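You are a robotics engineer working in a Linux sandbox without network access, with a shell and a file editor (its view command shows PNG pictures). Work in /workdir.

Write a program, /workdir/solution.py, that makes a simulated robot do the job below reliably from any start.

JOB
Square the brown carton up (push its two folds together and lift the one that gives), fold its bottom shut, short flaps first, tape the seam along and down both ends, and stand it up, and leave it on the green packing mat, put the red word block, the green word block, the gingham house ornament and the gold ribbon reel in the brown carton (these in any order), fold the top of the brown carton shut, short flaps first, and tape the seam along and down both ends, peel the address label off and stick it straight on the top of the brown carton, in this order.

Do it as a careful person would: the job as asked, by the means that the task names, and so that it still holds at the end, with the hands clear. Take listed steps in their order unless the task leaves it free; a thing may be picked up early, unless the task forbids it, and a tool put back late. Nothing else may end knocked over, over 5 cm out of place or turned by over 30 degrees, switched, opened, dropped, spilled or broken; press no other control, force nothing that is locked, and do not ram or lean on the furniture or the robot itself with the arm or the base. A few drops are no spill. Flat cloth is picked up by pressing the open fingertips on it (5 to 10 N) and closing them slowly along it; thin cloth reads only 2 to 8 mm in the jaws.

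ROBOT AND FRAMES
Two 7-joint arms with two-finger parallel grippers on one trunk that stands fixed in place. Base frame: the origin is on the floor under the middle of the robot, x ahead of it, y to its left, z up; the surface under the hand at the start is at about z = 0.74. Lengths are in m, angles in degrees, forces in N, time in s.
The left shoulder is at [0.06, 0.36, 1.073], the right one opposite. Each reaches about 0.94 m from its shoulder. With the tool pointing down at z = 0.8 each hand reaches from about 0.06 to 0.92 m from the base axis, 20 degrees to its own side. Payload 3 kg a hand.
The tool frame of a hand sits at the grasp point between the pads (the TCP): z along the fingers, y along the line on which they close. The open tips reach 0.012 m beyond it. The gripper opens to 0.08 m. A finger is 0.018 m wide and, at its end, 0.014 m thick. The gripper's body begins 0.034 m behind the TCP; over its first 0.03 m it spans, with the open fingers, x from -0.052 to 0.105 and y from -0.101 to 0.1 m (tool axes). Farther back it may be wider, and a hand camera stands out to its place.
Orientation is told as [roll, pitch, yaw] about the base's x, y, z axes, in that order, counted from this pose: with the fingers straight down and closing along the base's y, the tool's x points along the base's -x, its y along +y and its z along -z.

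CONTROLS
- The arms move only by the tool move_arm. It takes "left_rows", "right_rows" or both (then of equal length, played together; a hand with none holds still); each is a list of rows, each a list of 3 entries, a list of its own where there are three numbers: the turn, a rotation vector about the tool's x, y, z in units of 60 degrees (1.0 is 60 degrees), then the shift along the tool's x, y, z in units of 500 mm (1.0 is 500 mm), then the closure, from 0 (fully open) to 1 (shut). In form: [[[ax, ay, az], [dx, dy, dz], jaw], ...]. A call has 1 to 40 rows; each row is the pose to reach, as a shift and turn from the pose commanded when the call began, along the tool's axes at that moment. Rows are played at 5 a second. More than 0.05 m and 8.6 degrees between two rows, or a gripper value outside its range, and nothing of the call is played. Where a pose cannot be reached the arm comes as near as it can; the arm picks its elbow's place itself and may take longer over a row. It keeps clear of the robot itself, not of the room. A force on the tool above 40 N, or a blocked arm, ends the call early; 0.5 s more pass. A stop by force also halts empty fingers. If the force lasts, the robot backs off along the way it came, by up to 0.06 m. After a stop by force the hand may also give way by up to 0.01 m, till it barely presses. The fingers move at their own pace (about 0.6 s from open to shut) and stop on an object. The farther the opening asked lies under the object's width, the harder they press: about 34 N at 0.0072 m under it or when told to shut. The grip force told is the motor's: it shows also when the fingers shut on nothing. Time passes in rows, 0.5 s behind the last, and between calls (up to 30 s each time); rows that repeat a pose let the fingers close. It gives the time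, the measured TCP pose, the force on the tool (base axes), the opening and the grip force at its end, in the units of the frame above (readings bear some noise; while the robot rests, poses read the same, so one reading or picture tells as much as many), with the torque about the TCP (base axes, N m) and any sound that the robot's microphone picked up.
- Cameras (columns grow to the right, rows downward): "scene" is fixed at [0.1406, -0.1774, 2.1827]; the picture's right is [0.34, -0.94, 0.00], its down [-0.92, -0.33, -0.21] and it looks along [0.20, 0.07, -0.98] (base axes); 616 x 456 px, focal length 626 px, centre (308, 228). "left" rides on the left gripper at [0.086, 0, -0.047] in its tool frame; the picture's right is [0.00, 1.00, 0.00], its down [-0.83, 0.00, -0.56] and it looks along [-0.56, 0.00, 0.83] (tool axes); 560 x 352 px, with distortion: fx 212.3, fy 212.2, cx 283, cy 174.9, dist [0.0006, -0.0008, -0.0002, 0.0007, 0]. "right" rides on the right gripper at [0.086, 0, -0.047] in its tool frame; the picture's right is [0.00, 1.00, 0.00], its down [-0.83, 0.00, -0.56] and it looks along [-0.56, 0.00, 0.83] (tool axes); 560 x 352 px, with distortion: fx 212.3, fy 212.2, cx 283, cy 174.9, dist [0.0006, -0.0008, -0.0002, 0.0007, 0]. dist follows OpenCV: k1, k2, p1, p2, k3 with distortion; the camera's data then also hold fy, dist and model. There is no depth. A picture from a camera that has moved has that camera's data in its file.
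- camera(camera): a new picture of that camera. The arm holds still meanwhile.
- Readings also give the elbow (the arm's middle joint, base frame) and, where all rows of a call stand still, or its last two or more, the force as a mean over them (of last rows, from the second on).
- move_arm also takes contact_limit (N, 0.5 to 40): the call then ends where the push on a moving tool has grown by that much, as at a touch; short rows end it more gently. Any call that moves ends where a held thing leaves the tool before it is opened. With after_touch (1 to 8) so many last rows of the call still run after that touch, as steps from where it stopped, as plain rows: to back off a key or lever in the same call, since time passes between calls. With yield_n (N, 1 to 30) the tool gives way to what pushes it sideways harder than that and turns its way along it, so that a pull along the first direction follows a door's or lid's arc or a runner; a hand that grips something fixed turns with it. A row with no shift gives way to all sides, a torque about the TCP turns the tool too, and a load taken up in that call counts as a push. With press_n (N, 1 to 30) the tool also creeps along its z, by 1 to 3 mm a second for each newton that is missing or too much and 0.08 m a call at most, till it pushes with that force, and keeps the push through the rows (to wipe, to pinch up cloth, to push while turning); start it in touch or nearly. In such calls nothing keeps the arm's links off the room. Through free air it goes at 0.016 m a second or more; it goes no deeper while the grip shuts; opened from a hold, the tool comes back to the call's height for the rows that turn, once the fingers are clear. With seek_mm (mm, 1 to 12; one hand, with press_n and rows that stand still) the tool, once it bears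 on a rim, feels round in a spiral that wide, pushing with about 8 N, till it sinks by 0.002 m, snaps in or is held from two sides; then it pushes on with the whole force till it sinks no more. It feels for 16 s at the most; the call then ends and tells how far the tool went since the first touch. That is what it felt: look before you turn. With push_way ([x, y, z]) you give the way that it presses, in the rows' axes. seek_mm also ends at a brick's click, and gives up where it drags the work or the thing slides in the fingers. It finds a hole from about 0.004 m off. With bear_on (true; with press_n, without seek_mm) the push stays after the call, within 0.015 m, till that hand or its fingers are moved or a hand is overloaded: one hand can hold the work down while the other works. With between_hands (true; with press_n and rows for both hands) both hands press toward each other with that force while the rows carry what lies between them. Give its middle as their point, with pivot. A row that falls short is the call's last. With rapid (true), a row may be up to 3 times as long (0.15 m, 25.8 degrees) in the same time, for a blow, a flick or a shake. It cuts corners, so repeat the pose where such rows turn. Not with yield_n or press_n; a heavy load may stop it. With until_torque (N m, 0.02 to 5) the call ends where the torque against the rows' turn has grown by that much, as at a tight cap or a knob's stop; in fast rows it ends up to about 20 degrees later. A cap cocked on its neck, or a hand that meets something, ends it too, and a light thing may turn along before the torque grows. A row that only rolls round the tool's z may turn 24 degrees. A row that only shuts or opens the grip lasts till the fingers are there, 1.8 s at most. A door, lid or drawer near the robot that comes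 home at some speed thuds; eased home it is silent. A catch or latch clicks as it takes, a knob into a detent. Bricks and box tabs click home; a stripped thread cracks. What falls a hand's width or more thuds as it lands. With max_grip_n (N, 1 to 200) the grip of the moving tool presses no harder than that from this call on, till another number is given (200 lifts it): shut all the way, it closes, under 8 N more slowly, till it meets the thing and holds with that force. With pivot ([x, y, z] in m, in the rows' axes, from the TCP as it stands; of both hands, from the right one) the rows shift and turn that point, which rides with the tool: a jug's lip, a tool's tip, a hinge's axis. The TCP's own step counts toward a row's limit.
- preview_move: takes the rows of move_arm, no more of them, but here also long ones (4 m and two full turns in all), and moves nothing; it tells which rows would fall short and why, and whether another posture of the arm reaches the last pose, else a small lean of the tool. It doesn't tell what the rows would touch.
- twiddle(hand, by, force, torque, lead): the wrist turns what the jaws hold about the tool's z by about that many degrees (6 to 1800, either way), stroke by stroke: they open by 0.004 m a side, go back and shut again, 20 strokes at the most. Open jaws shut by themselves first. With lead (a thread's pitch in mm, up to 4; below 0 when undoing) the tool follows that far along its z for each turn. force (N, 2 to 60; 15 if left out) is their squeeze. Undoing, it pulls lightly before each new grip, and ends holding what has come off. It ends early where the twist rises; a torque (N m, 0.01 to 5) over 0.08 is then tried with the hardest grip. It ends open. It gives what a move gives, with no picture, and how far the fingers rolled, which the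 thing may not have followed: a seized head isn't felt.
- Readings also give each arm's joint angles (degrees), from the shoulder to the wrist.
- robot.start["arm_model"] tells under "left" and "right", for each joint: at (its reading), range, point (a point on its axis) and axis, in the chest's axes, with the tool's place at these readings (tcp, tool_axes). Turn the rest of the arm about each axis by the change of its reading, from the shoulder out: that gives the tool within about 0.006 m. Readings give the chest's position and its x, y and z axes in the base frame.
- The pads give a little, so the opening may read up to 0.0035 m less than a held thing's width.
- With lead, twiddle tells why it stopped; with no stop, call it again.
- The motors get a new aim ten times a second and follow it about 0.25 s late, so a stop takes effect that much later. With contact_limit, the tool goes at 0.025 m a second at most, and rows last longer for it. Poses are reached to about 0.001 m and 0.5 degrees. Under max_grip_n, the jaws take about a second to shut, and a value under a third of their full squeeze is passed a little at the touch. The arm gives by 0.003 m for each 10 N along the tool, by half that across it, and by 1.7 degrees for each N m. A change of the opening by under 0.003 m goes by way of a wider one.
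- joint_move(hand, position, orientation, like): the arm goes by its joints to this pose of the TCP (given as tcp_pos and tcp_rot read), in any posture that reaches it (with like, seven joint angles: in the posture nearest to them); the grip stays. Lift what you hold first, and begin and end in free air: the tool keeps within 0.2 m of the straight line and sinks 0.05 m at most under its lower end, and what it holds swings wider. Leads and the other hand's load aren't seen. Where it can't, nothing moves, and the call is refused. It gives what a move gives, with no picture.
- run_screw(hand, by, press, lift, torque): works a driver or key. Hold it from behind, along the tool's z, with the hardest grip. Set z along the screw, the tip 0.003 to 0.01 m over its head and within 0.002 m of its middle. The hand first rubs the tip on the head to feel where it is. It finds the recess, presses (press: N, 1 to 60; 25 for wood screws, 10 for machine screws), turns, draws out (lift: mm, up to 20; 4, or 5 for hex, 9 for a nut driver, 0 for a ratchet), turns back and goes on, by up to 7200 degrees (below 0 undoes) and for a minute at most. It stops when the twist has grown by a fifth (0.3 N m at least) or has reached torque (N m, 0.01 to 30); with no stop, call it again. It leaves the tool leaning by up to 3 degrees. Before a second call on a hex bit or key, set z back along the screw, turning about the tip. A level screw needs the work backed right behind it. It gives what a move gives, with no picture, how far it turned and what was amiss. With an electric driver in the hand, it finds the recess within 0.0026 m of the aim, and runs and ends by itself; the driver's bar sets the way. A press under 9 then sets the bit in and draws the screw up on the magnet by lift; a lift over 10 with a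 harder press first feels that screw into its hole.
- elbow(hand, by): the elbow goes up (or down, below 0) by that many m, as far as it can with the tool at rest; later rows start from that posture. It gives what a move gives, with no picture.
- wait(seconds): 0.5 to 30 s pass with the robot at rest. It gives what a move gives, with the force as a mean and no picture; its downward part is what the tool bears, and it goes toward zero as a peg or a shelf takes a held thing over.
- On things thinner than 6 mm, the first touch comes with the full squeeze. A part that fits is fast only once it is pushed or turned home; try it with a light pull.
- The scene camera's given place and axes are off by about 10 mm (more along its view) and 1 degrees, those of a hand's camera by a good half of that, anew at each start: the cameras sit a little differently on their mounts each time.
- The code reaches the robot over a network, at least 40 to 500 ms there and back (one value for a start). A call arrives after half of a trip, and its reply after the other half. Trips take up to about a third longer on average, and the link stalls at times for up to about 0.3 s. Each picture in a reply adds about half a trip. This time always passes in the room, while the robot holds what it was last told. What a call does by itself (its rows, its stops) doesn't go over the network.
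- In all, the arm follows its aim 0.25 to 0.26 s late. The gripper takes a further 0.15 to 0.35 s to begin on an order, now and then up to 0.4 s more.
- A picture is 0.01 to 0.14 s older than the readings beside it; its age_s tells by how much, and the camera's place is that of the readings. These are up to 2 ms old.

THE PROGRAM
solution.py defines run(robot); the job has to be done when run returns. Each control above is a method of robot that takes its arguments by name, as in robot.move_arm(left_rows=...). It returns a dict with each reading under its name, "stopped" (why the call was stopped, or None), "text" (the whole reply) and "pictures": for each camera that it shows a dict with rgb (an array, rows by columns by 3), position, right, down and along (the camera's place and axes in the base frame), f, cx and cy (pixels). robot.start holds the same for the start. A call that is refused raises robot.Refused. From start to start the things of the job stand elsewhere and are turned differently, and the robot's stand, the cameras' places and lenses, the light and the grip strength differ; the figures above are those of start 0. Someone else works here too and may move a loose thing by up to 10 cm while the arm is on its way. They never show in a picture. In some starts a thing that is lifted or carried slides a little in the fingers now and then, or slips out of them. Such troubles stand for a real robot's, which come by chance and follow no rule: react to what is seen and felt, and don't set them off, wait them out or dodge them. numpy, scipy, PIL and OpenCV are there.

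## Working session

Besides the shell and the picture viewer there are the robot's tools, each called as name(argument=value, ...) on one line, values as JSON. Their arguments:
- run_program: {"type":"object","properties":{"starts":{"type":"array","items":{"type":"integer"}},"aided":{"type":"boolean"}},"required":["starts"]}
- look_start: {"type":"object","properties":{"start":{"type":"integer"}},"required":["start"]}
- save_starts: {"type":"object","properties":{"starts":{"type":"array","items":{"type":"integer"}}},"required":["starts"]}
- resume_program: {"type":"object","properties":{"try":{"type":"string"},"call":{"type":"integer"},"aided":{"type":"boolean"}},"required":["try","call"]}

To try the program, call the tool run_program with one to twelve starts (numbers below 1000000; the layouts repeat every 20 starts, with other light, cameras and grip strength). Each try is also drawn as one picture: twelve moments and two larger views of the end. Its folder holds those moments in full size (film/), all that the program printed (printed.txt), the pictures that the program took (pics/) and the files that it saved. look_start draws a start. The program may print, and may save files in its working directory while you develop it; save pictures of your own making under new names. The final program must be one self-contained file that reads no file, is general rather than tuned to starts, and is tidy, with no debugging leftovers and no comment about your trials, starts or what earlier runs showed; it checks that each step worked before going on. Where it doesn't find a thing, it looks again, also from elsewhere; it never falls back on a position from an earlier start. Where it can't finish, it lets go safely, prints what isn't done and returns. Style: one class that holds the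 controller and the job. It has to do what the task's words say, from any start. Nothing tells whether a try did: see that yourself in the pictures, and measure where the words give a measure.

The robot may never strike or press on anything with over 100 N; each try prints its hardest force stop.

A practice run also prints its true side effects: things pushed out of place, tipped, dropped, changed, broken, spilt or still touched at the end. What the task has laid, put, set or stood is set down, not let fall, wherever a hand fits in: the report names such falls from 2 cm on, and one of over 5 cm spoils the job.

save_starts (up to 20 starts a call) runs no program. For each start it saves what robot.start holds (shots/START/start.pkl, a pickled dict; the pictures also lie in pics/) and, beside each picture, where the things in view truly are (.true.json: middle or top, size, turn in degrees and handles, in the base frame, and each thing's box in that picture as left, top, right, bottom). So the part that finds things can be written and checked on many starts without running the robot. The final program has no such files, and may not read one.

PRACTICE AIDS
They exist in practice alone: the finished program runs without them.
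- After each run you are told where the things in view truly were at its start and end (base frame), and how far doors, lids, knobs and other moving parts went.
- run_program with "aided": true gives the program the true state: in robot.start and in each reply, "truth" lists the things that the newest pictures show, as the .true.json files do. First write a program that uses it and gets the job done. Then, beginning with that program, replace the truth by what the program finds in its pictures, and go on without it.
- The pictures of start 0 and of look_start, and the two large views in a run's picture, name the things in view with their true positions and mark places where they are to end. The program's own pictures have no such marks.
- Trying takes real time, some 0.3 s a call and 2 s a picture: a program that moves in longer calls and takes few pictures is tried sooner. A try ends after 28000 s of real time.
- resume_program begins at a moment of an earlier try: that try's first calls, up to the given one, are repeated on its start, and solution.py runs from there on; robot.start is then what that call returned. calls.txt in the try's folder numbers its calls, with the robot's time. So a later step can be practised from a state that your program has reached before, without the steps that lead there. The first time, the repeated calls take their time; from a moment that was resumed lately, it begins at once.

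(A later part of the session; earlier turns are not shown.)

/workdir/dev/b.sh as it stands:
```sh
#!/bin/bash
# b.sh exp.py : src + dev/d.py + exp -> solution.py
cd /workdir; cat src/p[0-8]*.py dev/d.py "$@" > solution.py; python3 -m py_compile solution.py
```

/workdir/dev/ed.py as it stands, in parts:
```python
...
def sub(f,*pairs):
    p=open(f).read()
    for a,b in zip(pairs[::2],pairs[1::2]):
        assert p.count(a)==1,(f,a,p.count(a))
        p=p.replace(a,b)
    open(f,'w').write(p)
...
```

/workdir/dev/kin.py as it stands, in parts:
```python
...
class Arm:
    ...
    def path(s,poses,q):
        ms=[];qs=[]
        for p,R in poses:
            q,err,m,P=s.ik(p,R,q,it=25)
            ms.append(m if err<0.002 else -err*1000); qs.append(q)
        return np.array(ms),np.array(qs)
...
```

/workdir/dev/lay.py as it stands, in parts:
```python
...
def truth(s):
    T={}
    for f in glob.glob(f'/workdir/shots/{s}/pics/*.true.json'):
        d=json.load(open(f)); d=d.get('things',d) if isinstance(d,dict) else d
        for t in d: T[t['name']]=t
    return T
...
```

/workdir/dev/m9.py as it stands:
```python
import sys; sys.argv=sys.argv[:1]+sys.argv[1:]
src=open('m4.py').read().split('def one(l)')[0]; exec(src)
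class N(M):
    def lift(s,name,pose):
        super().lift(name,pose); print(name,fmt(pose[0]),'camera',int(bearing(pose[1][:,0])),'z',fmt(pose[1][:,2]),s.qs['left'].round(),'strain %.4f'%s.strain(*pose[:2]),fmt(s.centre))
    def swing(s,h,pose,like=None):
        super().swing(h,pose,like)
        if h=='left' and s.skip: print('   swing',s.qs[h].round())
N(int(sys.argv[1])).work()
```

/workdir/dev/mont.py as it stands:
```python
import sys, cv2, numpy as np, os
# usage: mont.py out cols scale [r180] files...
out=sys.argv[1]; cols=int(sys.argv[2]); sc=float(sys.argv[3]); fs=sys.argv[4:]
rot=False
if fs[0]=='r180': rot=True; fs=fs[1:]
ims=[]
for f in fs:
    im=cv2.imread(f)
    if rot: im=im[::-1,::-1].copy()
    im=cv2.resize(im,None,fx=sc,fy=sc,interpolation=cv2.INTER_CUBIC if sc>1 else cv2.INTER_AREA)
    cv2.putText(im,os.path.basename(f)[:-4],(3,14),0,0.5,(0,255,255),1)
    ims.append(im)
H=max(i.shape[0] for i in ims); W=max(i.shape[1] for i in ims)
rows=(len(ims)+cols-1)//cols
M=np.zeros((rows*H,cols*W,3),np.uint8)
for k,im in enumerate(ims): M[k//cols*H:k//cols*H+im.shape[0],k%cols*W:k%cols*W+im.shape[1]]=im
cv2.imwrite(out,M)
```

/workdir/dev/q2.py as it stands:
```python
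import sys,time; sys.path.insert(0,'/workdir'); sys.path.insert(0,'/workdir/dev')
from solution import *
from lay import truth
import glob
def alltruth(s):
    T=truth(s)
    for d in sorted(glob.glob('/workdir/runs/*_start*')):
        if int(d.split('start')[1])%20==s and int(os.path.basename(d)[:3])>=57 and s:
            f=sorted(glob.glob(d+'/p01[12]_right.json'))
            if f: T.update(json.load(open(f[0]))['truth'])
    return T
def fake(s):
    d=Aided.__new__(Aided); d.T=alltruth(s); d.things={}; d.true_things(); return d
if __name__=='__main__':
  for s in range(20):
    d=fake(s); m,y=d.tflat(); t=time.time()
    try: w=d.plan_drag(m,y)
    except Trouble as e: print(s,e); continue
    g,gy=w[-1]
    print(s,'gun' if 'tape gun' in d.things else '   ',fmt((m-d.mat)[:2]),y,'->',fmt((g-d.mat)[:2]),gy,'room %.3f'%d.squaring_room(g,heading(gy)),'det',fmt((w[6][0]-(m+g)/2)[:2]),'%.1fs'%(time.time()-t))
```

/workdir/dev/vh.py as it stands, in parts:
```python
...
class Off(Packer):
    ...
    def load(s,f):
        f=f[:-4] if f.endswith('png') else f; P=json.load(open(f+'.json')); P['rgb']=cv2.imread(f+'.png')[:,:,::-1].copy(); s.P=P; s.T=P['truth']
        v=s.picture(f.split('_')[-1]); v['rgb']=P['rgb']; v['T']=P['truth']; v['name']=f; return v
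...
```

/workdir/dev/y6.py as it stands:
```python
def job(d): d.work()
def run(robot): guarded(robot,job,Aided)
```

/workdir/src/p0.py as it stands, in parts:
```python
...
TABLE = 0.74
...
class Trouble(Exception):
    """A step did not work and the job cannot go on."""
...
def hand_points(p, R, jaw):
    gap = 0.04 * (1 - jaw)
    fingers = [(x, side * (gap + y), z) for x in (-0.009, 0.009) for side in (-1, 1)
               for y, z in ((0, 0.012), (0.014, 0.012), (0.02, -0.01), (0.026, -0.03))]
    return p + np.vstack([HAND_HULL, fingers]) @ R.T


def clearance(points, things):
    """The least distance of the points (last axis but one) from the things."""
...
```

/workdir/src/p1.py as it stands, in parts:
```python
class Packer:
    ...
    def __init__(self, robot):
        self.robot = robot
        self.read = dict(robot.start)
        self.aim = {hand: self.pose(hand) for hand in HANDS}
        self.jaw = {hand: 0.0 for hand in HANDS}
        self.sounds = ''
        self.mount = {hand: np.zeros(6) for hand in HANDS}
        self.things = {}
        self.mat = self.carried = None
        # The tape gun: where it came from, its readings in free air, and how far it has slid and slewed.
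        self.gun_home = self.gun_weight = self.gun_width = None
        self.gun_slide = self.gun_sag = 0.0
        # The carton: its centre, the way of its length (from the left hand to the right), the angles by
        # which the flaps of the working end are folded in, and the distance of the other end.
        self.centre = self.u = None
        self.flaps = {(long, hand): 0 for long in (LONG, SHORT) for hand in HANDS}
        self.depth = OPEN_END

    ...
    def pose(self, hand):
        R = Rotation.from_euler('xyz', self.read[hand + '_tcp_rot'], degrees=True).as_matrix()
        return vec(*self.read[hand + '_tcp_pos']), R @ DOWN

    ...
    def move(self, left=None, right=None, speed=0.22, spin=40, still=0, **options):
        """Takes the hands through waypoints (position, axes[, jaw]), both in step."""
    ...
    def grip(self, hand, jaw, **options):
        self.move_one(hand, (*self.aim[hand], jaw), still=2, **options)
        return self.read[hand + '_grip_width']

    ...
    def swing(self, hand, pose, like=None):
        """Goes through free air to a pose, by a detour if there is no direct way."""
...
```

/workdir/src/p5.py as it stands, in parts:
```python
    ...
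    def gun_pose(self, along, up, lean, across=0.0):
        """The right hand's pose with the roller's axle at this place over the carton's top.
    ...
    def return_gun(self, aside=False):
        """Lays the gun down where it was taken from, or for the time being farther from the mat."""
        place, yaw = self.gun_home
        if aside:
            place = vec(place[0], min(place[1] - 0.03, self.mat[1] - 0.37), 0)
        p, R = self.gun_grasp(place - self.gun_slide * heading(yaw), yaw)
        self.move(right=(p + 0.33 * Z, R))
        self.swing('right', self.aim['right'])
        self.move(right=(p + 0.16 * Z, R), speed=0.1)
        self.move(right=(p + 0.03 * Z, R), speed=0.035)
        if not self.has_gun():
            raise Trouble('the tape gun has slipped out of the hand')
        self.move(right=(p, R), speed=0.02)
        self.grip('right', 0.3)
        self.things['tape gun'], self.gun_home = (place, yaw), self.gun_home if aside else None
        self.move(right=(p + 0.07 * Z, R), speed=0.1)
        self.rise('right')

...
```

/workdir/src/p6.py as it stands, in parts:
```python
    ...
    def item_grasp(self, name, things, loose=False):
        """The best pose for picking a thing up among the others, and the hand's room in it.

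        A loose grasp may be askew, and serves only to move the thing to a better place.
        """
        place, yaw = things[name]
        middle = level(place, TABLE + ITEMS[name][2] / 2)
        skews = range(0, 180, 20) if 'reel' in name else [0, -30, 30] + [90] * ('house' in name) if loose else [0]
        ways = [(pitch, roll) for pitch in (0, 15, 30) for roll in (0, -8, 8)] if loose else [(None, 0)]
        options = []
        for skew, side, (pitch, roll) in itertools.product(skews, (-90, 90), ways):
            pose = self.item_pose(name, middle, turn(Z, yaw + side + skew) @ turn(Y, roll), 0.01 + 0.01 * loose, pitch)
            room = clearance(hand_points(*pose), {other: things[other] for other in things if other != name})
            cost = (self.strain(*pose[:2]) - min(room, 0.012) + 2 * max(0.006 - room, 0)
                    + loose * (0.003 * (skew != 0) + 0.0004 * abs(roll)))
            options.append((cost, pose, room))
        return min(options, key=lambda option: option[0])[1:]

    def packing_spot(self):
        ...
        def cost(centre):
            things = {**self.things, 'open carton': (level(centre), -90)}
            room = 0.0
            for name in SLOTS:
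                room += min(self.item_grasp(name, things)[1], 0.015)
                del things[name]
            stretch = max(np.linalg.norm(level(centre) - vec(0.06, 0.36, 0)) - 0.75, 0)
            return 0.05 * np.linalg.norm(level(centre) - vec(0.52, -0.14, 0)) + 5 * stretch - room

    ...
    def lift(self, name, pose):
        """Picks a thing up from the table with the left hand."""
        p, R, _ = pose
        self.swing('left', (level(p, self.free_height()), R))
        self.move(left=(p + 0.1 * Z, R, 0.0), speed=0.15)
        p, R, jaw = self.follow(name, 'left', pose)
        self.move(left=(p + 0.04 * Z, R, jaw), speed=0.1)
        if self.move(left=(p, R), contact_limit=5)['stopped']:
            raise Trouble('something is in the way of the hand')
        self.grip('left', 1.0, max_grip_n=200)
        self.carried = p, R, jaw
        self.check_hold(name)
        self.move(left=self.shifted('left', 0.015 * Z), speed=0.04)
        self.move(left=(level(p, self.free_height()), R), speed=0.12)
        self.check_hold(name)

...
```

```bash
cd /workdir && python3 dev/mont.py view/a.png 2 1.5 runs/071_start138/p445_left.png runs/071_start138/p448_left.png && python3 - <<'E'
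import json,pickle
import numpy as np
s=pickle.load(open('runs/071_start138/state_442_pack.pkl','rb')); print(s['things'],s['mat'])
for l in open('runs/071_start138/truth.jsonl'):
    d=json.loads(l)
    if d['n']==450:
        for t in d['truth']:
            if 'carton' not in t['name']: print({k:v for k,v in t.items() if k not in('box','boxes')})
d=json.load(open('runs/071_start138/p448_left.json')); print(d['tcp'],np.round(d['R'],2))
E
```

```text
{'tape gun': (array([ 0.43028253, -0.50554607,  0.        ]), np.float64(-9.867606471697513)), 'label feeder': (array([0.54628253, 0.08978727, 0.        ]), np.float64(11.459155902616459)), 'gingham house ornament': (array([0.4549492 , 0.05778727, 0.        ]), np.float64(95.49296585513719)), 'gold ribbon reel': (array([0.4549492, 0.1931206, 0.       ]), np.float64(0.0))} [ 0.4669492 -0.1848794  0.       ]
{'name': 'green packing mat', 'top': [0.466, -0.185, 0.74], 'size': [0.4, 0.32], 'yaw': -90.0}
{'name': 'red word block', 'centre': [0.529, -0.248, 0.765], 'size': [0.085, 0.04, 0.036], 'yaw': -174.0, 'tilt': 0, 'foot_top_z': [0.747, 0.783]}
{'name': 'green word block', 'centre': [0.523, -0.182, 0.764], 'size': [0.085, 0.04, 0.036], 'yaw': -162.0, 'tilt': 6, 'foot_top_z': [0.743, 0.785]}
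{'name': 'gingham house ornament', 'centre': [0.453, 0.059, 0.751], 'size': [0.05, 0.068, 0.022], 'yaw': 6.0, 'tilt': 0, 'foot_top_z': [0.74, 0.762]}
{'name': 'gold ribbon reel', 'centre': [0.452, 0.193, 0.754], 'size': [0.054, 0.054, 0.028], 'yaw': -109.0, 'tilt': 0, 'foot_top_z': [0.74, 0.768]}
{'name': 'address label', 'centre': [0.545, 0.09, 0.815], 'size': [0.06, 0.09, 0.0], 'yaw': -79.0, 'tilt': 0, 'foot_top_z': [0.814, 0.816]}
{'name': 'label feeder', 'centre': [0.582, 0.098, 0.777], 'size': [0.12, 0.118, 0.075], 'yaw': -79.0, 'tilt': 0, 'foot_top_z': [0.74, 0.815]}
[0.4551, 0.059, 0.8599] [[ 0.85  0.09  0.51]
 [ 0.15 -0.99 -0.07]
 [ 0.5   0.14 -0.86]]
```

View /workdir/view/a.png

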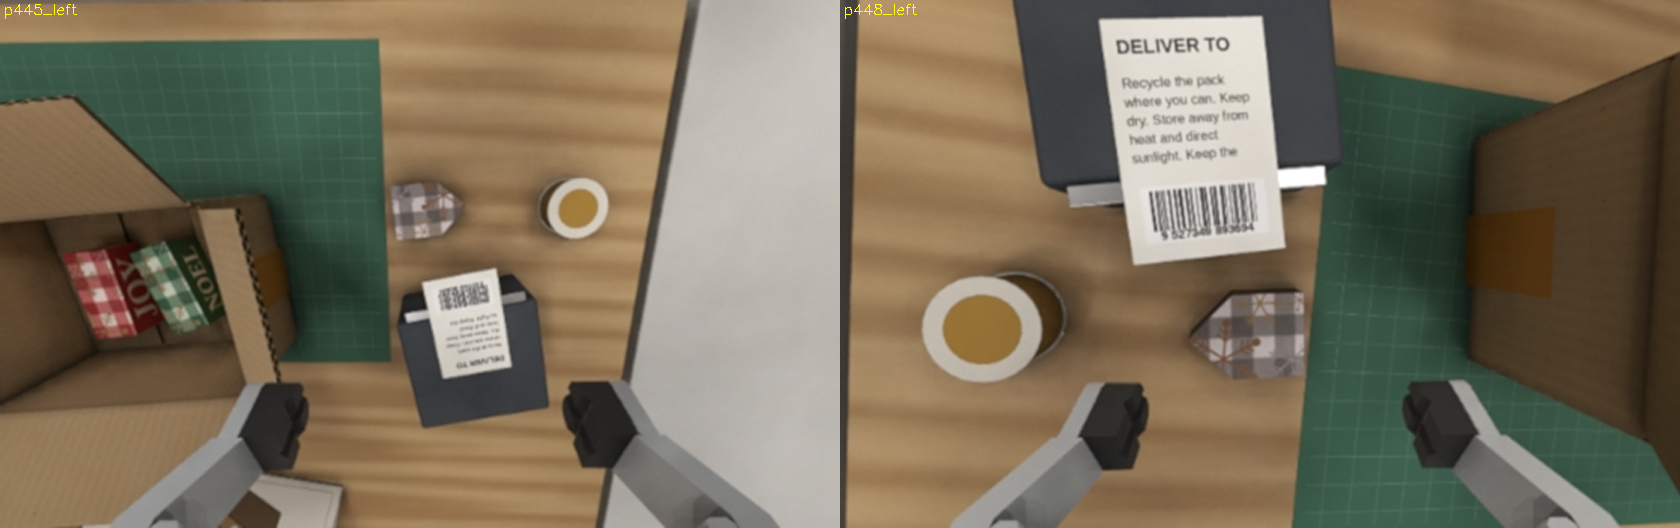

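```bash
cd /workdir && grep -h -o "TROUBLE [a-z ]*" runs/0[5-7]*/log.txt | sort | uniq -c | sort -rn; grep -l "not in the hand\|slipped" runs/*/log.txt | tr '\n' ' '; grep -h "hold 0" runs/*/log.txt | awk '{print $3,$4,$5}' | sort | uniq -c | sort -rn | head -50 | tr '\n' ';'; cat dev/m4.py; cat runs/077*/log.txt | cut -c1-400
```

```text
     19 TROUBLE a pose is out of reach 
      6 TROUBLE the left arm cannot get there
      5 TROUBLE something is in the way of the hand 
      4 TROUBLE the tape roller does not find the carton 
      4 TROUBLE the label feeder is not seen 
      2 TROUBLE the right arm finds no way 
      2 TROUBLE something is in the way of the hand
      2 TROUBLE a move was stopped
      1 TROUBLE the tape gun has slipped out of the hand 
      1 TROUBLE the red word block is not in the hand 
      1 TROUBLE something is in the way of the hands 
runs/036_start0/log.txt runs/062_start47/log.txt runs/062_start61/log.txt       3 0.040 [-14.,-0.,12.] 0;      2 0.053 [-1.,-0.,14.] 0;      2 0.053 [-0.,-0.,14.] 0;      2 0.050 [-3.,0.,10.] 0;      2 0.040 [-15.,-0.,11.] 0;      2 0.040 [-12.,-0.,14.] 0;      2 0.039 [-16.,-0.,11.] 0;      2 0.039 [-15.,-0.,12.] 0;      1 0.067 [1.,-0.,9.] 0;      1 0.067 [0.,-1.,8.] 0;      1 0.067 [-5.,0.,10.] 0;      1 0.067 [-5.,-0.,10.] 0;      1 0.053 [0.,-0.,15.] 0;      1 0.053 [-1.,0.,14.] 0;      1 0.052 [-2.,1.,15.] 0;      1 0.052 [-2.,0.,15.] 0;      1 0.049 [-4.,0.,8.] 0;      1 0.049 [-3.,-0.,8.] 0;      1 0.049 [-2.,-1.,8.] 0;      1 0.049 [-2.,-0.,9.] 0;      1 0.049 [-1.,1.,9.] 0;      1 0.049 [-0.,-0.,10.] 0;      1 0.040 [-7.,0.,17.] 0;      1 0.040 [-7.,-0.,17.] 0;      1 0.040 [-15.,0.,13.] 0;      1 0.040 [-15.,0.,11.] 0;      1 0.040 [-15.,-0.,12.] 0;      1 0.040 [-14.,0.,13.] 0;      1 0.040 [-14.,0.,10.]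 0;      1 0.040 [-14.,-0.,13.] 0;      1 0.040 [-14.,-0.,11.] 0;      1 0.040 [-14.,-0.,10.] 0;      1 0.040 [-13.,1.,12.] 0;      1 0.040 [-13.,0.,15.] 0;      1 0.040 [-13.,0.,14.] 0;      1 0.040 [-13.,0.,13.] 0;      1 0.040 [-13.,-0.,14.] 0;      1 0.040 [-12.,0.,14.] 0;      1 0.040 [-12.,-0.,13.] 0;      1 0.039 [-14.,1.,12.] 0;      1 0.039 [-13.,-1.,12.] 0;      1 0.039 [-11.,0.,18.] 0;      1 0.039 [-10.,0.,18.] 0;      1 0.000 [59.,15.,49.] 0;from mock import *
import mock
class M(Mock):
    def __init__(s,l):
        s.flaps={(a,h):0 for a in (LONG,SHORT) for h in HANDS}; s.depth=OPEN_END; s.gun_home=s.carried=None
        super().__init__(l); s.read={'right_joint angles':None,'left_grip_width':0.04,'right_grip_width':0.022}; s.flat=Aided.tflat(s)
    def stage(s,n): s.cur=s.rep.setdefault(n,dict(m=99,c=1,a=1,hh=1))
    def picture(s,h): return {'eye':Z,'axes':np.eye(3)}
    def match(s,*a): return True
    def find_flat(s): s.look_at(level(s.mat,TABLE+0.08)); return s.flat
    def drag_flat(s,way): s.touch=True; super().drag_flat(way); s.touch=False; s.flat=way[-1]
    touch=False
    def play(s,rows,opt): super().play(rows,opt); return {'stopped':'x' if s.touch and 'contact_limit' in opt else None}
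    def force(s,h): return (s.u if s.centre is not None else heading(s.flat[1]))*SIDE[h]*14
    def raise_walls(s,m,u):
        s.hover(lambda h,a:(lambda p,R,j:(m+p,R,j))(*s.fold_pose(h,u,a)),(2,)); s.u=u; s.centre=level(m+u*(0.09-FLAT_L/2+HALF_L),LYING); s.rise(*HANDS)
    def find_carton(s,*a):
        c=s.cur; s.stage('look'); s.look_at(s.centre+0.05*Z); s.cur=c; return []
    def shows_tape(s,v): return True
    def fit(s,*a): return np.zeros(3),0,1
    def label_on_top(s): s.look_at(s.centre+0.05*Z); return s.centre+SHUT_END*Z-0.034*X,-90
    def run_roller(s,pose,normal,gain,offset,stations,push):
        s.move(right=[pose(x,offset-0.008) for x in stations]); return offset-0.008
    def persist(s,step,*a):
        if step==s.survey: return
        s.skip=a or {'tape':('tape gun',),'label':('label feeder',)}.get(step.__name__,())
        s.stage(step.__name__[:7]+(a[0][:3] if a else str(int(s.depth==SHUT_END)))); step(*a)
def one(l):
    m=M(l); m.work(); return m.rep
mock.one=one
report(None,[int(a) for a in sys.argv[1:]] or range(20))
#6   carton 0.70 0.70 [0.548,-0.136] -143 moved [8.,-6.] [49, 50, 91, 90] err [1.9,0.1] 0.6 [47, 50, 91, 91] w92
#9   gun True 0.78 [0.395,-0.558] -5 err [-0.,-2.,1.]
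#12   gun True 0.79 [0.395,-0.558] -5 err [-0.,-2.,1.]
#50   roller 0 0 0 0 0 2 2 2 3 3 3 3/23 3/24 3/26 4/27r 4/29 4/30 4/32 5/33 5/35 5/36r 5/36 5/36r off107.3 tw31 sag-4 sl-14 [-125.,-2.,-15.]
#56   roller 0 0 0 3 8r off23.7 tw-0 sag-1 sl-14 [-106.,-2.,11.]
#78   roller 8 8 7 5r 4 7 5r 4 6 5r 4 5 5 5 6 5/23 5/23r 5/23r 4/23 5/25 5/25r 5/25 off2.3 tw-11 sag1 sl-15 [-2.,4.,9.]
#108   roller 2/23 5/24r 4/25 6/26 7/26r 9/26r 9/27r 17/28r 17/27 1/24r 4/24 4 5 4 8 4 7 5r 7 4 6 5r 4 6 6 6 5 5/23 off-3.4 tw4 sag1 sl-4 [105.,2.,13.]
#134   roller 0 0 0 0 0 0 0 0 0 0 0 0/23 2/24 2/26 2/28r 5/30 5/31 5/31r 6/32 4/32 4/34 7/35 off110.2 tw-30 sag3 sl-17 [126.,12.,-66.]
#135  ! heard: snap
#140  ! heard: thud|stopped in row 12 (right hand): the held thing left the tool; the commanded pose is now the measured one
#140 EXC Trouble('a move was stopped: stopped in row 12 (right hand): the held thing left the tool; the commanded pose is now the measured one') [('job', 1655), ('tape', 1158), ('return_gun', 1055), ('move', 315), ('play', 338)] [17,-24,0,142,0,62,18] [-62,-47,38,152,40,59,-44]
#140 END t=798
```

```bash
cd /workdir && grep -B6 -A10 "not in the hand" runs/062_start47/log.txt runs/062_start61/log.txt | cut -c1-220; cat dev/mock.py | head -90
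```

```text
runs/062_start47/log.txt-#360   carton 0.93 0.93 [0.511,-0.14] -85 moved [0.,-1.] [-49, -46, -3, -2] err [0.6,-1.] 0.0 [-46, -47, 0, 0] w89
runs/062_start47/log.txt-#372   carton 0.97 0.97 [0.511,-0.139] -85 moved [-0.,0.] [-48, -40, -50, -49] err [0.6,-0.4] 0.3 [-46, -47, -47, -47] w89
runs/062_start47/log.txt-#372 == pack red word block t=778
runs/062_start47/log.txt-#375   red True 1.91 [0.359,0.167] -72 err [0.,-0.,3.]
runs/062_start47/log.txt-#378   red True 2.12 [0.359,0.166] -73 err [-0.,-1.,2.]
runs/062_start47/log.txt-#381   hold 0.000 [59.,15.,49.] 0
runs/062_start47/log.txt:#381 TROUBLE the red word block is not in the hand [('pack', 1235), ('lift', 1186), ('check_hold', 1550)] [37,18,0,147,-26,41,-13] [-13,-26,1,144,1,62,-13] bbf=90 bw=89 lbf=90 ltf=-47 lw=90 rtf=-
runs/062_start47/log.txt-#389   carton 0.98 0.98 [0.51,-0.138] -85 moved [0.,-0.] [-48, 38, -50, -49] err [0.4,-0.2] -0.1 [-46, -47, -47, -47] w89
runs/062_start47/log.txt-#392   red True 2.06 [0.351,0.249] -75 err [-1.,1.,3.]
runs/062_start47/log.txt-#395   red True 2.09 [0.351,0.248] -76 err [-1.,0.,2.]
runs/062_start47/log.txt-#398   hold 0.040 [-15.,-0.,11.] 0
runs/062_start47/log.txt-#400   hold 0.040 [-15.,0.,11.] 0
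runs/062_start47/log.txt-#406   set [31.,-1.,18.] -176.000 9
runs/062_start47/log.txt-#410   carton 0.96 0.96 [0.511,-0.139] -85 moved [1.,-1.] [-49, -38, -50, -49] err [0.9,-0.7] 0.2 [-46, -47, -47, -47] w89
runs/062_start47/log.txt-#410 == pack green word block t=842
runs/062_start47/log.txt-#413   green True 1.55 [0.337,0.361] 62 err [-1.,1.,1.]
runs/062_start47/log.txt-#416   green True 1.71 [0.337,0.362] 63 err [-1.,2.,2.]
import sys; sys.path.insert(0,'/workdir'); sys.path.insert(0,'/workdir/dev')
import kin
from solution import *
from q2 import alltruth
K=np.linspace(0,1,8)[:,None]
def links(h,q):
    t,R,P,A=kin.ARM[h].fk(q); e=P[1]+A[2]*np.sign(A[2]@(P[3]-P[1]))*0.316; f=P[4]-A[4]*np.sign(A[4]@(P[4]-P[3]))*0.3
    segs=[(P[1],P[1]+(e-P[1])*0.8),(P[3]-0.05*A[3],P[3]+0.05*A[3]),(f,P[4]),(P[4]-0.04*A[5],P[4]+0.04*A[5]),(t-R[:,2]*0.12,t-R[:,2]*0.25)]
    return np.vstack([a+K*(b-a) for a,b in segs])
BOX=np.array([(x,y,z) for x in(-.025,.025) for y in np.linspace(-.102,.102,9) for z in(-.037,-.1)])
class Mock(Packer):
    def __init__(s,lay):
        s.T=alltruth(lay); s.things={}; Dev.true_things(s); s.sounds=''; s.centre=None
        if 'tape gun' not in s.things: s.things['tape gun']=(s.mat+vec(-0.04,-0.32,0),5)
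        s.qs={h:kin.ARM[h].q0.copy() for h in HANDS}; s.aim={h:s.rest_pose(h) for h in HANDS}; s.jaw={h:0. for h in HANDS}; s.read={}
        s.rep={}; s.stage('init'); s.skip=()
        for h in HANDS: s.swing(h,s.aim[h])
    def stage(s,n): 
        s.cur=s.rep.setdefault(n,dict(m=99,c=1,a=1,hh=1))
        if n!='init' and n[0]!='+': s.park('left'); s.park('right')
    def pose(s,h): return s.aim[h]
    def force(s,h): return s.u*SIDE[h]*5
    def check(s,hs):
        c=s.cur
        for h in hs:
            q,err,m,P=kin.ARM[h].ik(*s.aim[h],s.qs[h],it=10,null=0.1)
            if err>0.002: q,err,m,P=kin.ARM[h].ik(*s.aim[h],q,it=40,null=0.1)
            s.qs[h]=q; m=m if err<0.002 else -err*1000
            if m<c['m']: c['m']=m; c['q']=h[0]+str(np.round(q).astype(int).tolist())+fmt(s.aim[h][0])+str([(f.name,f.lineno) for f in traceback.extract_stack() if 'solution' in f.filename and f.name not in('move','swing','move_one','move_both','work','look','hover')][-2:])
            pts=hand_points(*s.aim[h],s.jaw[h])
            for k,v in s.things.items():
                if k in s.skip: continue
                d=clearance(pts,{k:v})
                if d<c['c']: c['c']=d; c['w']=h[0]+':'+k.split()[-1]
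            d=pts[:len(HAND_HULL),2].min()-TABLE
            if d<c['c']: c['c']=d; c['w']=h[0]+':table'
        c['a']=min(c['a'],np.linalg.norm(links('left',s.qs['left'])[:,None]-links('right',s.qs['right'])[None],axis=-1).min())
        a,b=[np.vstack([hand_points(*s.aim[h],s.jaw[h]),s.aim[h][0]+BOX@s.aim[h][1].T]) for h in HANDS]
        c['hh']=min(c['hh'],np.linalg.norm(a[:,None]-b[None],axis=-1).min())
    def play(s,rows,opt):
        n=len(next(iter(rows.values())))
        for i in sorted(set(range(2,n,3))|{n-1}):
            for h in rows: s.aim[h],s.jaw[h]=rows[h][i][:2],rows[h][i][2]
            s.check(rows)
        return {'stopped':'x' if 'contact_limit' in opt else None}
    class robot:
        class Refused(Exception): pass
    def call(s,control,**a):
        if control=='joint_move':
            h=a['hand']; R=Rotation.from_euler('xyz',a['orientation'],degrees=True).as_matrix()@DOWN
            A=kin.ARM[h]; q,err=A.ik(vec(*a['position']),R,np.clip(a['like'],A.lo,A.hi),null=0.02)[:2]
            if err>0.002: q=min([o[0] for o in A.sols(vec(*a['position']),R)]+[q+1000],key=lambda q:np.linalg.norm(q-a['like']))
            s.qs[h]=q; s.aim[h]=(vec(*a['position']),R); s.check([h])
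        return {'stopped':None}
def report(fn,lays=range(20)):
    import multiprocessing as mp
    global FN; FN=fn
    with mp.Pool(2) as p: R=p.map(one,list(lays))
    for l,r in zip(lays,R):
        if len(r)<10: print('SHORT',l)
    for st in max(R,key=len):
        if st=='init': continue
        rs=[(l,r[st]) for l,r in zip(lays,R) if st in r]
        f=lambda k,n,g:' '.join(g(l,r) for l,r in sorted(rs,key=lambda x:x[1][k])[:n])
        w=min(rs,key=lambda x:x[1]['m'])[1]
        print('%-8s'%st,'joint',f('m',3,lambda l,r:'%d:%.0f'%(l,r['m'])),w.get('q'),'| clr',f('c',3,lambda l,r:'%d:%.0f%s'%(l,r['c']*1000,r.get('w'))),'| arm',f('a',1,lambda l,r:'%d:%.0f'%(l,r['a']*1000)),'| hand',f('hh',1,lambda l,r:'%d:%.0f'%(l,r['hh']*1000)))
def one(l):
    m=Mock(l); FN(m); return m.rep
```

```bash
cd /workdir && cp -r src src_bak9 && python3 - <<'E'
import sys; sys.path.insert(0,'dev')
from ed import *
sub('src/p5.py',"""        self.move(right=(p + 0.33 * Z, R))
        self.swing('right', self.aim['right'])
""","""        if self.gun_sag:  # Hanging nose down, a handle that was prised aside comes back into line.
            self.move(right=self.gun_pose(-0.05, 0.06, 5), speed=0.12, spin=20, still=3)
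        self.move(right=(p + 0.33 * Z, R), spin=20)
        self.swing('right', self.aim['right'])
""")
sub('src/p6.py',"""            room = clearance(hand_points(*pose), {other: things[other] for other in things if other != name})
""","""            points = hand_points(*pose)
            room = clearance(points, {other: things[other] for other in things if other != name})
            if points[:, 2].min() < TABLE + 0.003 or any(np.trace(R.T @ pose[1]) > 2.95 for R in self.blocked):
                room = min(room, 0) - 0.01
""",
"""                room += min(self.item_grasp(name, things)[1], 0.015)
""","""                free = self.item_grasp(name, things)[1]
                room += min(free, 0.015) if free > 0.006 else min(self.item_grasp(name, things, True)[1], 0.015) - 0.015
""",
"""        if self.move(left=(p, R), contact_limit=5)['stopped']:
            raise Trouble('something is in the way of the hand')
        self.grip('left', 1.0, max_grip_n=200)
        self.carried = p, R, jaw
""","""        if self.move(left=(p, R), contact_limit=5)['stopped']:
            self.blocked.append(R)
            raise Trouble('something is in the way of the hand')
        self.grip('left', 1.0, max_grip_n=200)
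        self.carried, self.blocked = (p, R, jaw), []
""")
sub('src/p1.py',"""        self.mat = self.carried = None
""","""        self.mat = self.carried = None
        self.blocked = []  # the hand's axes at which it could not reach the thing that is to be lifted
""")
sub('dev/m4.py',"s.gun_home=s.carried=None","s.gun_home=s.carried=None; s.blocked=[]; s.gun_slide=s.gun_sag=0.")
sub('dev/m4.py',"        s.move(right=[pose(x,offset-0.008)","        s.gun_sag=6; s.move(right=[pose(x,offset-0.008)")
E
dev/b.sh dev/y6.py && cd dev && time OMP_NUM_THREADS=1 python3 m4.py 2>&1 | cut -c1-250; OMP_NUM_THREADS=1 python3 m9.py 18 | cut -c1-200
```

```text
The job is done.
The job is done.
The job is done.
The job is done.
The job is done.
The job is done.
The job is done.
The job is done.
The job is done.
The job is done.
The job is done.
square_0 joint 7:3 14:4 15:4 r[-52, 39, 54, 152, 60, -30, -76][0.462,-0.402,0.769][('square_up', 803), ('take_gun', 1039)] | clr 18:-13r:gun 7:-12r:gun 9:-12r:gun | arm 10:137 | hand 3:20
look     joint 14:18 15:18 7:21 r[-7, -41, 2, 156, 31, 73, -30][0.375,-0.302,1.084][('look_at', 671), ('joint_move', 366)] | clr 0:206l:feeder 1:206l:feeder 2:206l:feeder | arm 16:263 | hand 0:108
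turn_bo0 joint 14:5 15:5 7:6 r[2, -12, 8, 169, 20, 22, -88][0.389,-0.309,0.874][('carry', 880), ('lower', 408)] | clr 8:11r:gun 18:14l:feeder 13:15l:feeder | arm 1:246 | hand 11:148
fold_sh0 joint 16:8 10:9 11:9 r[-4, -15, 33, 166, 40, 15, -44][0.415,-0.22,0.908][('turn_to', 989), ('carry', 889)] | clr 3:77l:feeder 16:77l:feeder 19:77l:feeder | arm 16:134 | hand 16:23
tape0    joint 9:9 7:9 18:10 r[3, -9, 0, 165, 1, 7, -2][0.466,-0.345,0.908][('tape', 1161), ('return_gun', 1061)] | clr 0:32r:table 1:32r:table 2:32r:table | arm 4:141 | hand 0:75
stand_u0 joint 17:0 5:1 14:1 r[17, 7, -6, 156, 126, 28, -209][0.44,-0.278,0.822][('roll_over', 917), ('carry', 888)] | clr 9:4l:block 13:6l:feeder 8:9r:gun | arm 0:234 | hand 0:148
open_to1 joint 16:23 17:25 10:26 r[-15, -2, 8, 151, 25, 36, -28][0.476,-0.39,0.896][('spread', 949), ('lower', 408)] | clr 18:10l:feeder 14:19l:feeder 0:22r:gun | arm 3:184 | hand 11:31
packred  joint 17:8 2:12 11:15 l[37, -23, 5, 166, -38, 14, -120][0.351,0.079,0.978][('pack', 1287), ('lift', 1240)] | clr 11:12l:block 5:15l:ornament 19:15l:feeder | arm 11:340 | hand 11:113
packgre  joint 5:2 7:6 6:9 l[-1, -25, 5, 172, 37, 45, 46][0.329,0.295,0.901][('pack', 1287), ('lift', 1230)] | clr 19:18l:ornament 13:20l:feeder 12:22l:reel | arm 11:205 | hand 11:120
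packgin  joint 12:8 18:22 15:25 l[100, 49, -91, 130, 72, 59, 111][0.588,0.204,0.978][('pack', 1287), ('lift', 1240)] | clr 13:7l:feeder 7:8l:feeder 10:8l:reel | arm 11:237 | hand 11:102
packgol  joint 14:4 13:7 5:10 l[11, -9, 9, 170, -11, 25, -39][0.346,0.261,0.847][('pack', 1287), ('lift', 1240)] | clr 11:9l:feeder 4:11l:feeder 15:17l:feeder | arm 11:247 | hand 12:105
fold_sh1 joint 16:6 9:6 5:7 r[-3, -33, 19, 168, 30, 32, -44][0.408,-0.276,0.978][('carry', 894), ('rise', 395)] | clr 16:12l:feeder 3:25l:feeder 19:25l:feeder | arm 12:134 | hand 1:23
tape1    joint 7:3 9:9 18:10 r[-52, 39, 54, 152, 60, -30, -76][0.462,-0.402,0.769][('tape', 1158), ('take_gun', 1039)] | clr 0:32r:table 1:32r:table 2:32r:table | arm 18:162 | hand 0:75
put_on_1 joint 16:5 9:6 18:6 r[10, -32, 2, 169, 14, 30, -35][0.408,-0.286,0.978][('carry', 879), ('joint_move', 366)] | clr 16:12l:feeder 9:22r:gun 13:25l:feeder | arm 16:255 | hand 0:163
label1   joint 10:-6 4:3 0:4 l[-25, 8, 43, 129, -52, 17, -209][0.637,0.147,1.022][('label', 1389), ('peel_label', 1323)] | clr 0:59l:table 1:59l:table 2:59l:table | arm 16:299 | hand 7:31
press_l1 joint 7:28 8:28 9:28 l[4, -28, 0, 146, 0, 63, 4][0.45,0.335,1.08][('park', 416), ('joint_move', 366)] | clr 18:72l:feeder 9:91l:gun 13:101l:feeder | arm 7:282 | hand 0:108
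   swing [ 18. -25.   0. 143.   0.  62.  18.]
   swing [ 57.  -8.  -3. 134. -22.  47.  74.]
   swing [ 18. -25.   0. 143.   0.  62.  18.]
   swing [ 28.  -5.   6. 120.  32.  54.   4.]
   swing [ 35.  -1.   4. 130.  13.  66.  32.]
   swing [ 61.  -9.  -6. 145. -37.  54. -59.]
red word block [0.362,0.052,0.775] camera 41 z [0.349,0.314,-0.883] [ 59.  -9.  -4. 145. -36.  54. -59.] strain 0.0007 [0.516,-0.225,0.792]
   swing [32. 53. 25. 59. 13. 78. 41.]
   swing [ 37.   5.   8. 119.  33.  41.   8.]
   swing [ 22. -13.   2. 144.   9.  67.  19.]
   swing [ 42. -28.  -5. 162. -34.  51. -66.]
green word block [0.36,0.195,0.775] camera 52 z [0.25,0.321,-0.914] [ 38. -28.  -0. 162. -32.  50. -68.] strain 0.0008 [0.516,-0.225,0.792]
   swing [  57.   39.   -1.   77.  -27.   67. -100.]
   swing [ 37.   5.   8. 119.  33.  41.   8.]
   swing [ 29.  10.   3. 116.  10.  70.  27.]
   swing [ 46.  -6.  -7. 146. -52.  28. -91.]
gingham house ornament [0.453,0.059,0.761] camera 5 z [0.497,0.052,-0.866] [ 45.  -6.  -6. 146. -52.  28. -91.] strain 0.0016 [0.516,-0.225,0.792]
   swing [ 61.  -9.  -6. 144. -35.  59. -52.]
   swing [ 33.  -2.   4. 132.  13.  66.  30.]
   swing [ 44.  -6.   0. 138.   2.  64.   4.]
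gingham house ornament [0.356,0.065,0.761] camera 141 z [-0.214,0.173,-0.961] [ 44.  -6.   0. 138.   2.  64.   4.] strain 0.0010 [0.516,-0.225,0.792]
   swing [  50.   36.    5.   84.  -20.   53. -114.]
   swing [ 37.   5.   8. 119.  33.  41.   8.]
   swing [ 17.   1.   2. 128.   6.  69.  16.]
   swing [ 26. -10.  -2. 144.  -7.  52. -39.]
gold ribbon reel [0.452,0.193,0.767] camera 111 z [-0.05,0.13,-0.99] [ 25. -10.  -0. 144.  -7.  52. -39.] strain 0.0000 [0.516,-0.225,0.792]
   swing [  46.   38.    9.   79.  -14.   60. -120.]
   swing [ 37.   5.   8. 119.  33.  41.   8.]
   swing [ 18. -25.   0. 143.   0.  62.  18.]
   swing [ 58.  -1.  -5. 138. -26.  37.  80.]
   swing [ 18. -25.   0. 143.   0.  62.  18.]
   swing [ 28.  -0.   7. 126.  36.  45.  -2.]
   swing [ 23.  21.   2. 100.   7.  76.  22.]
   swing [  48.   -5.  -10.  146.  -64.   30. -167.]
   swing [ 68.  14. -18. 116.  53.  33.   9.]
The job is done.
real	1m25.827s
user	2m33.476s
sys	0m5.041s
```

```bash
cd /workdir && dev/b.sh dev/y6.py
```

```text
(no output)
```

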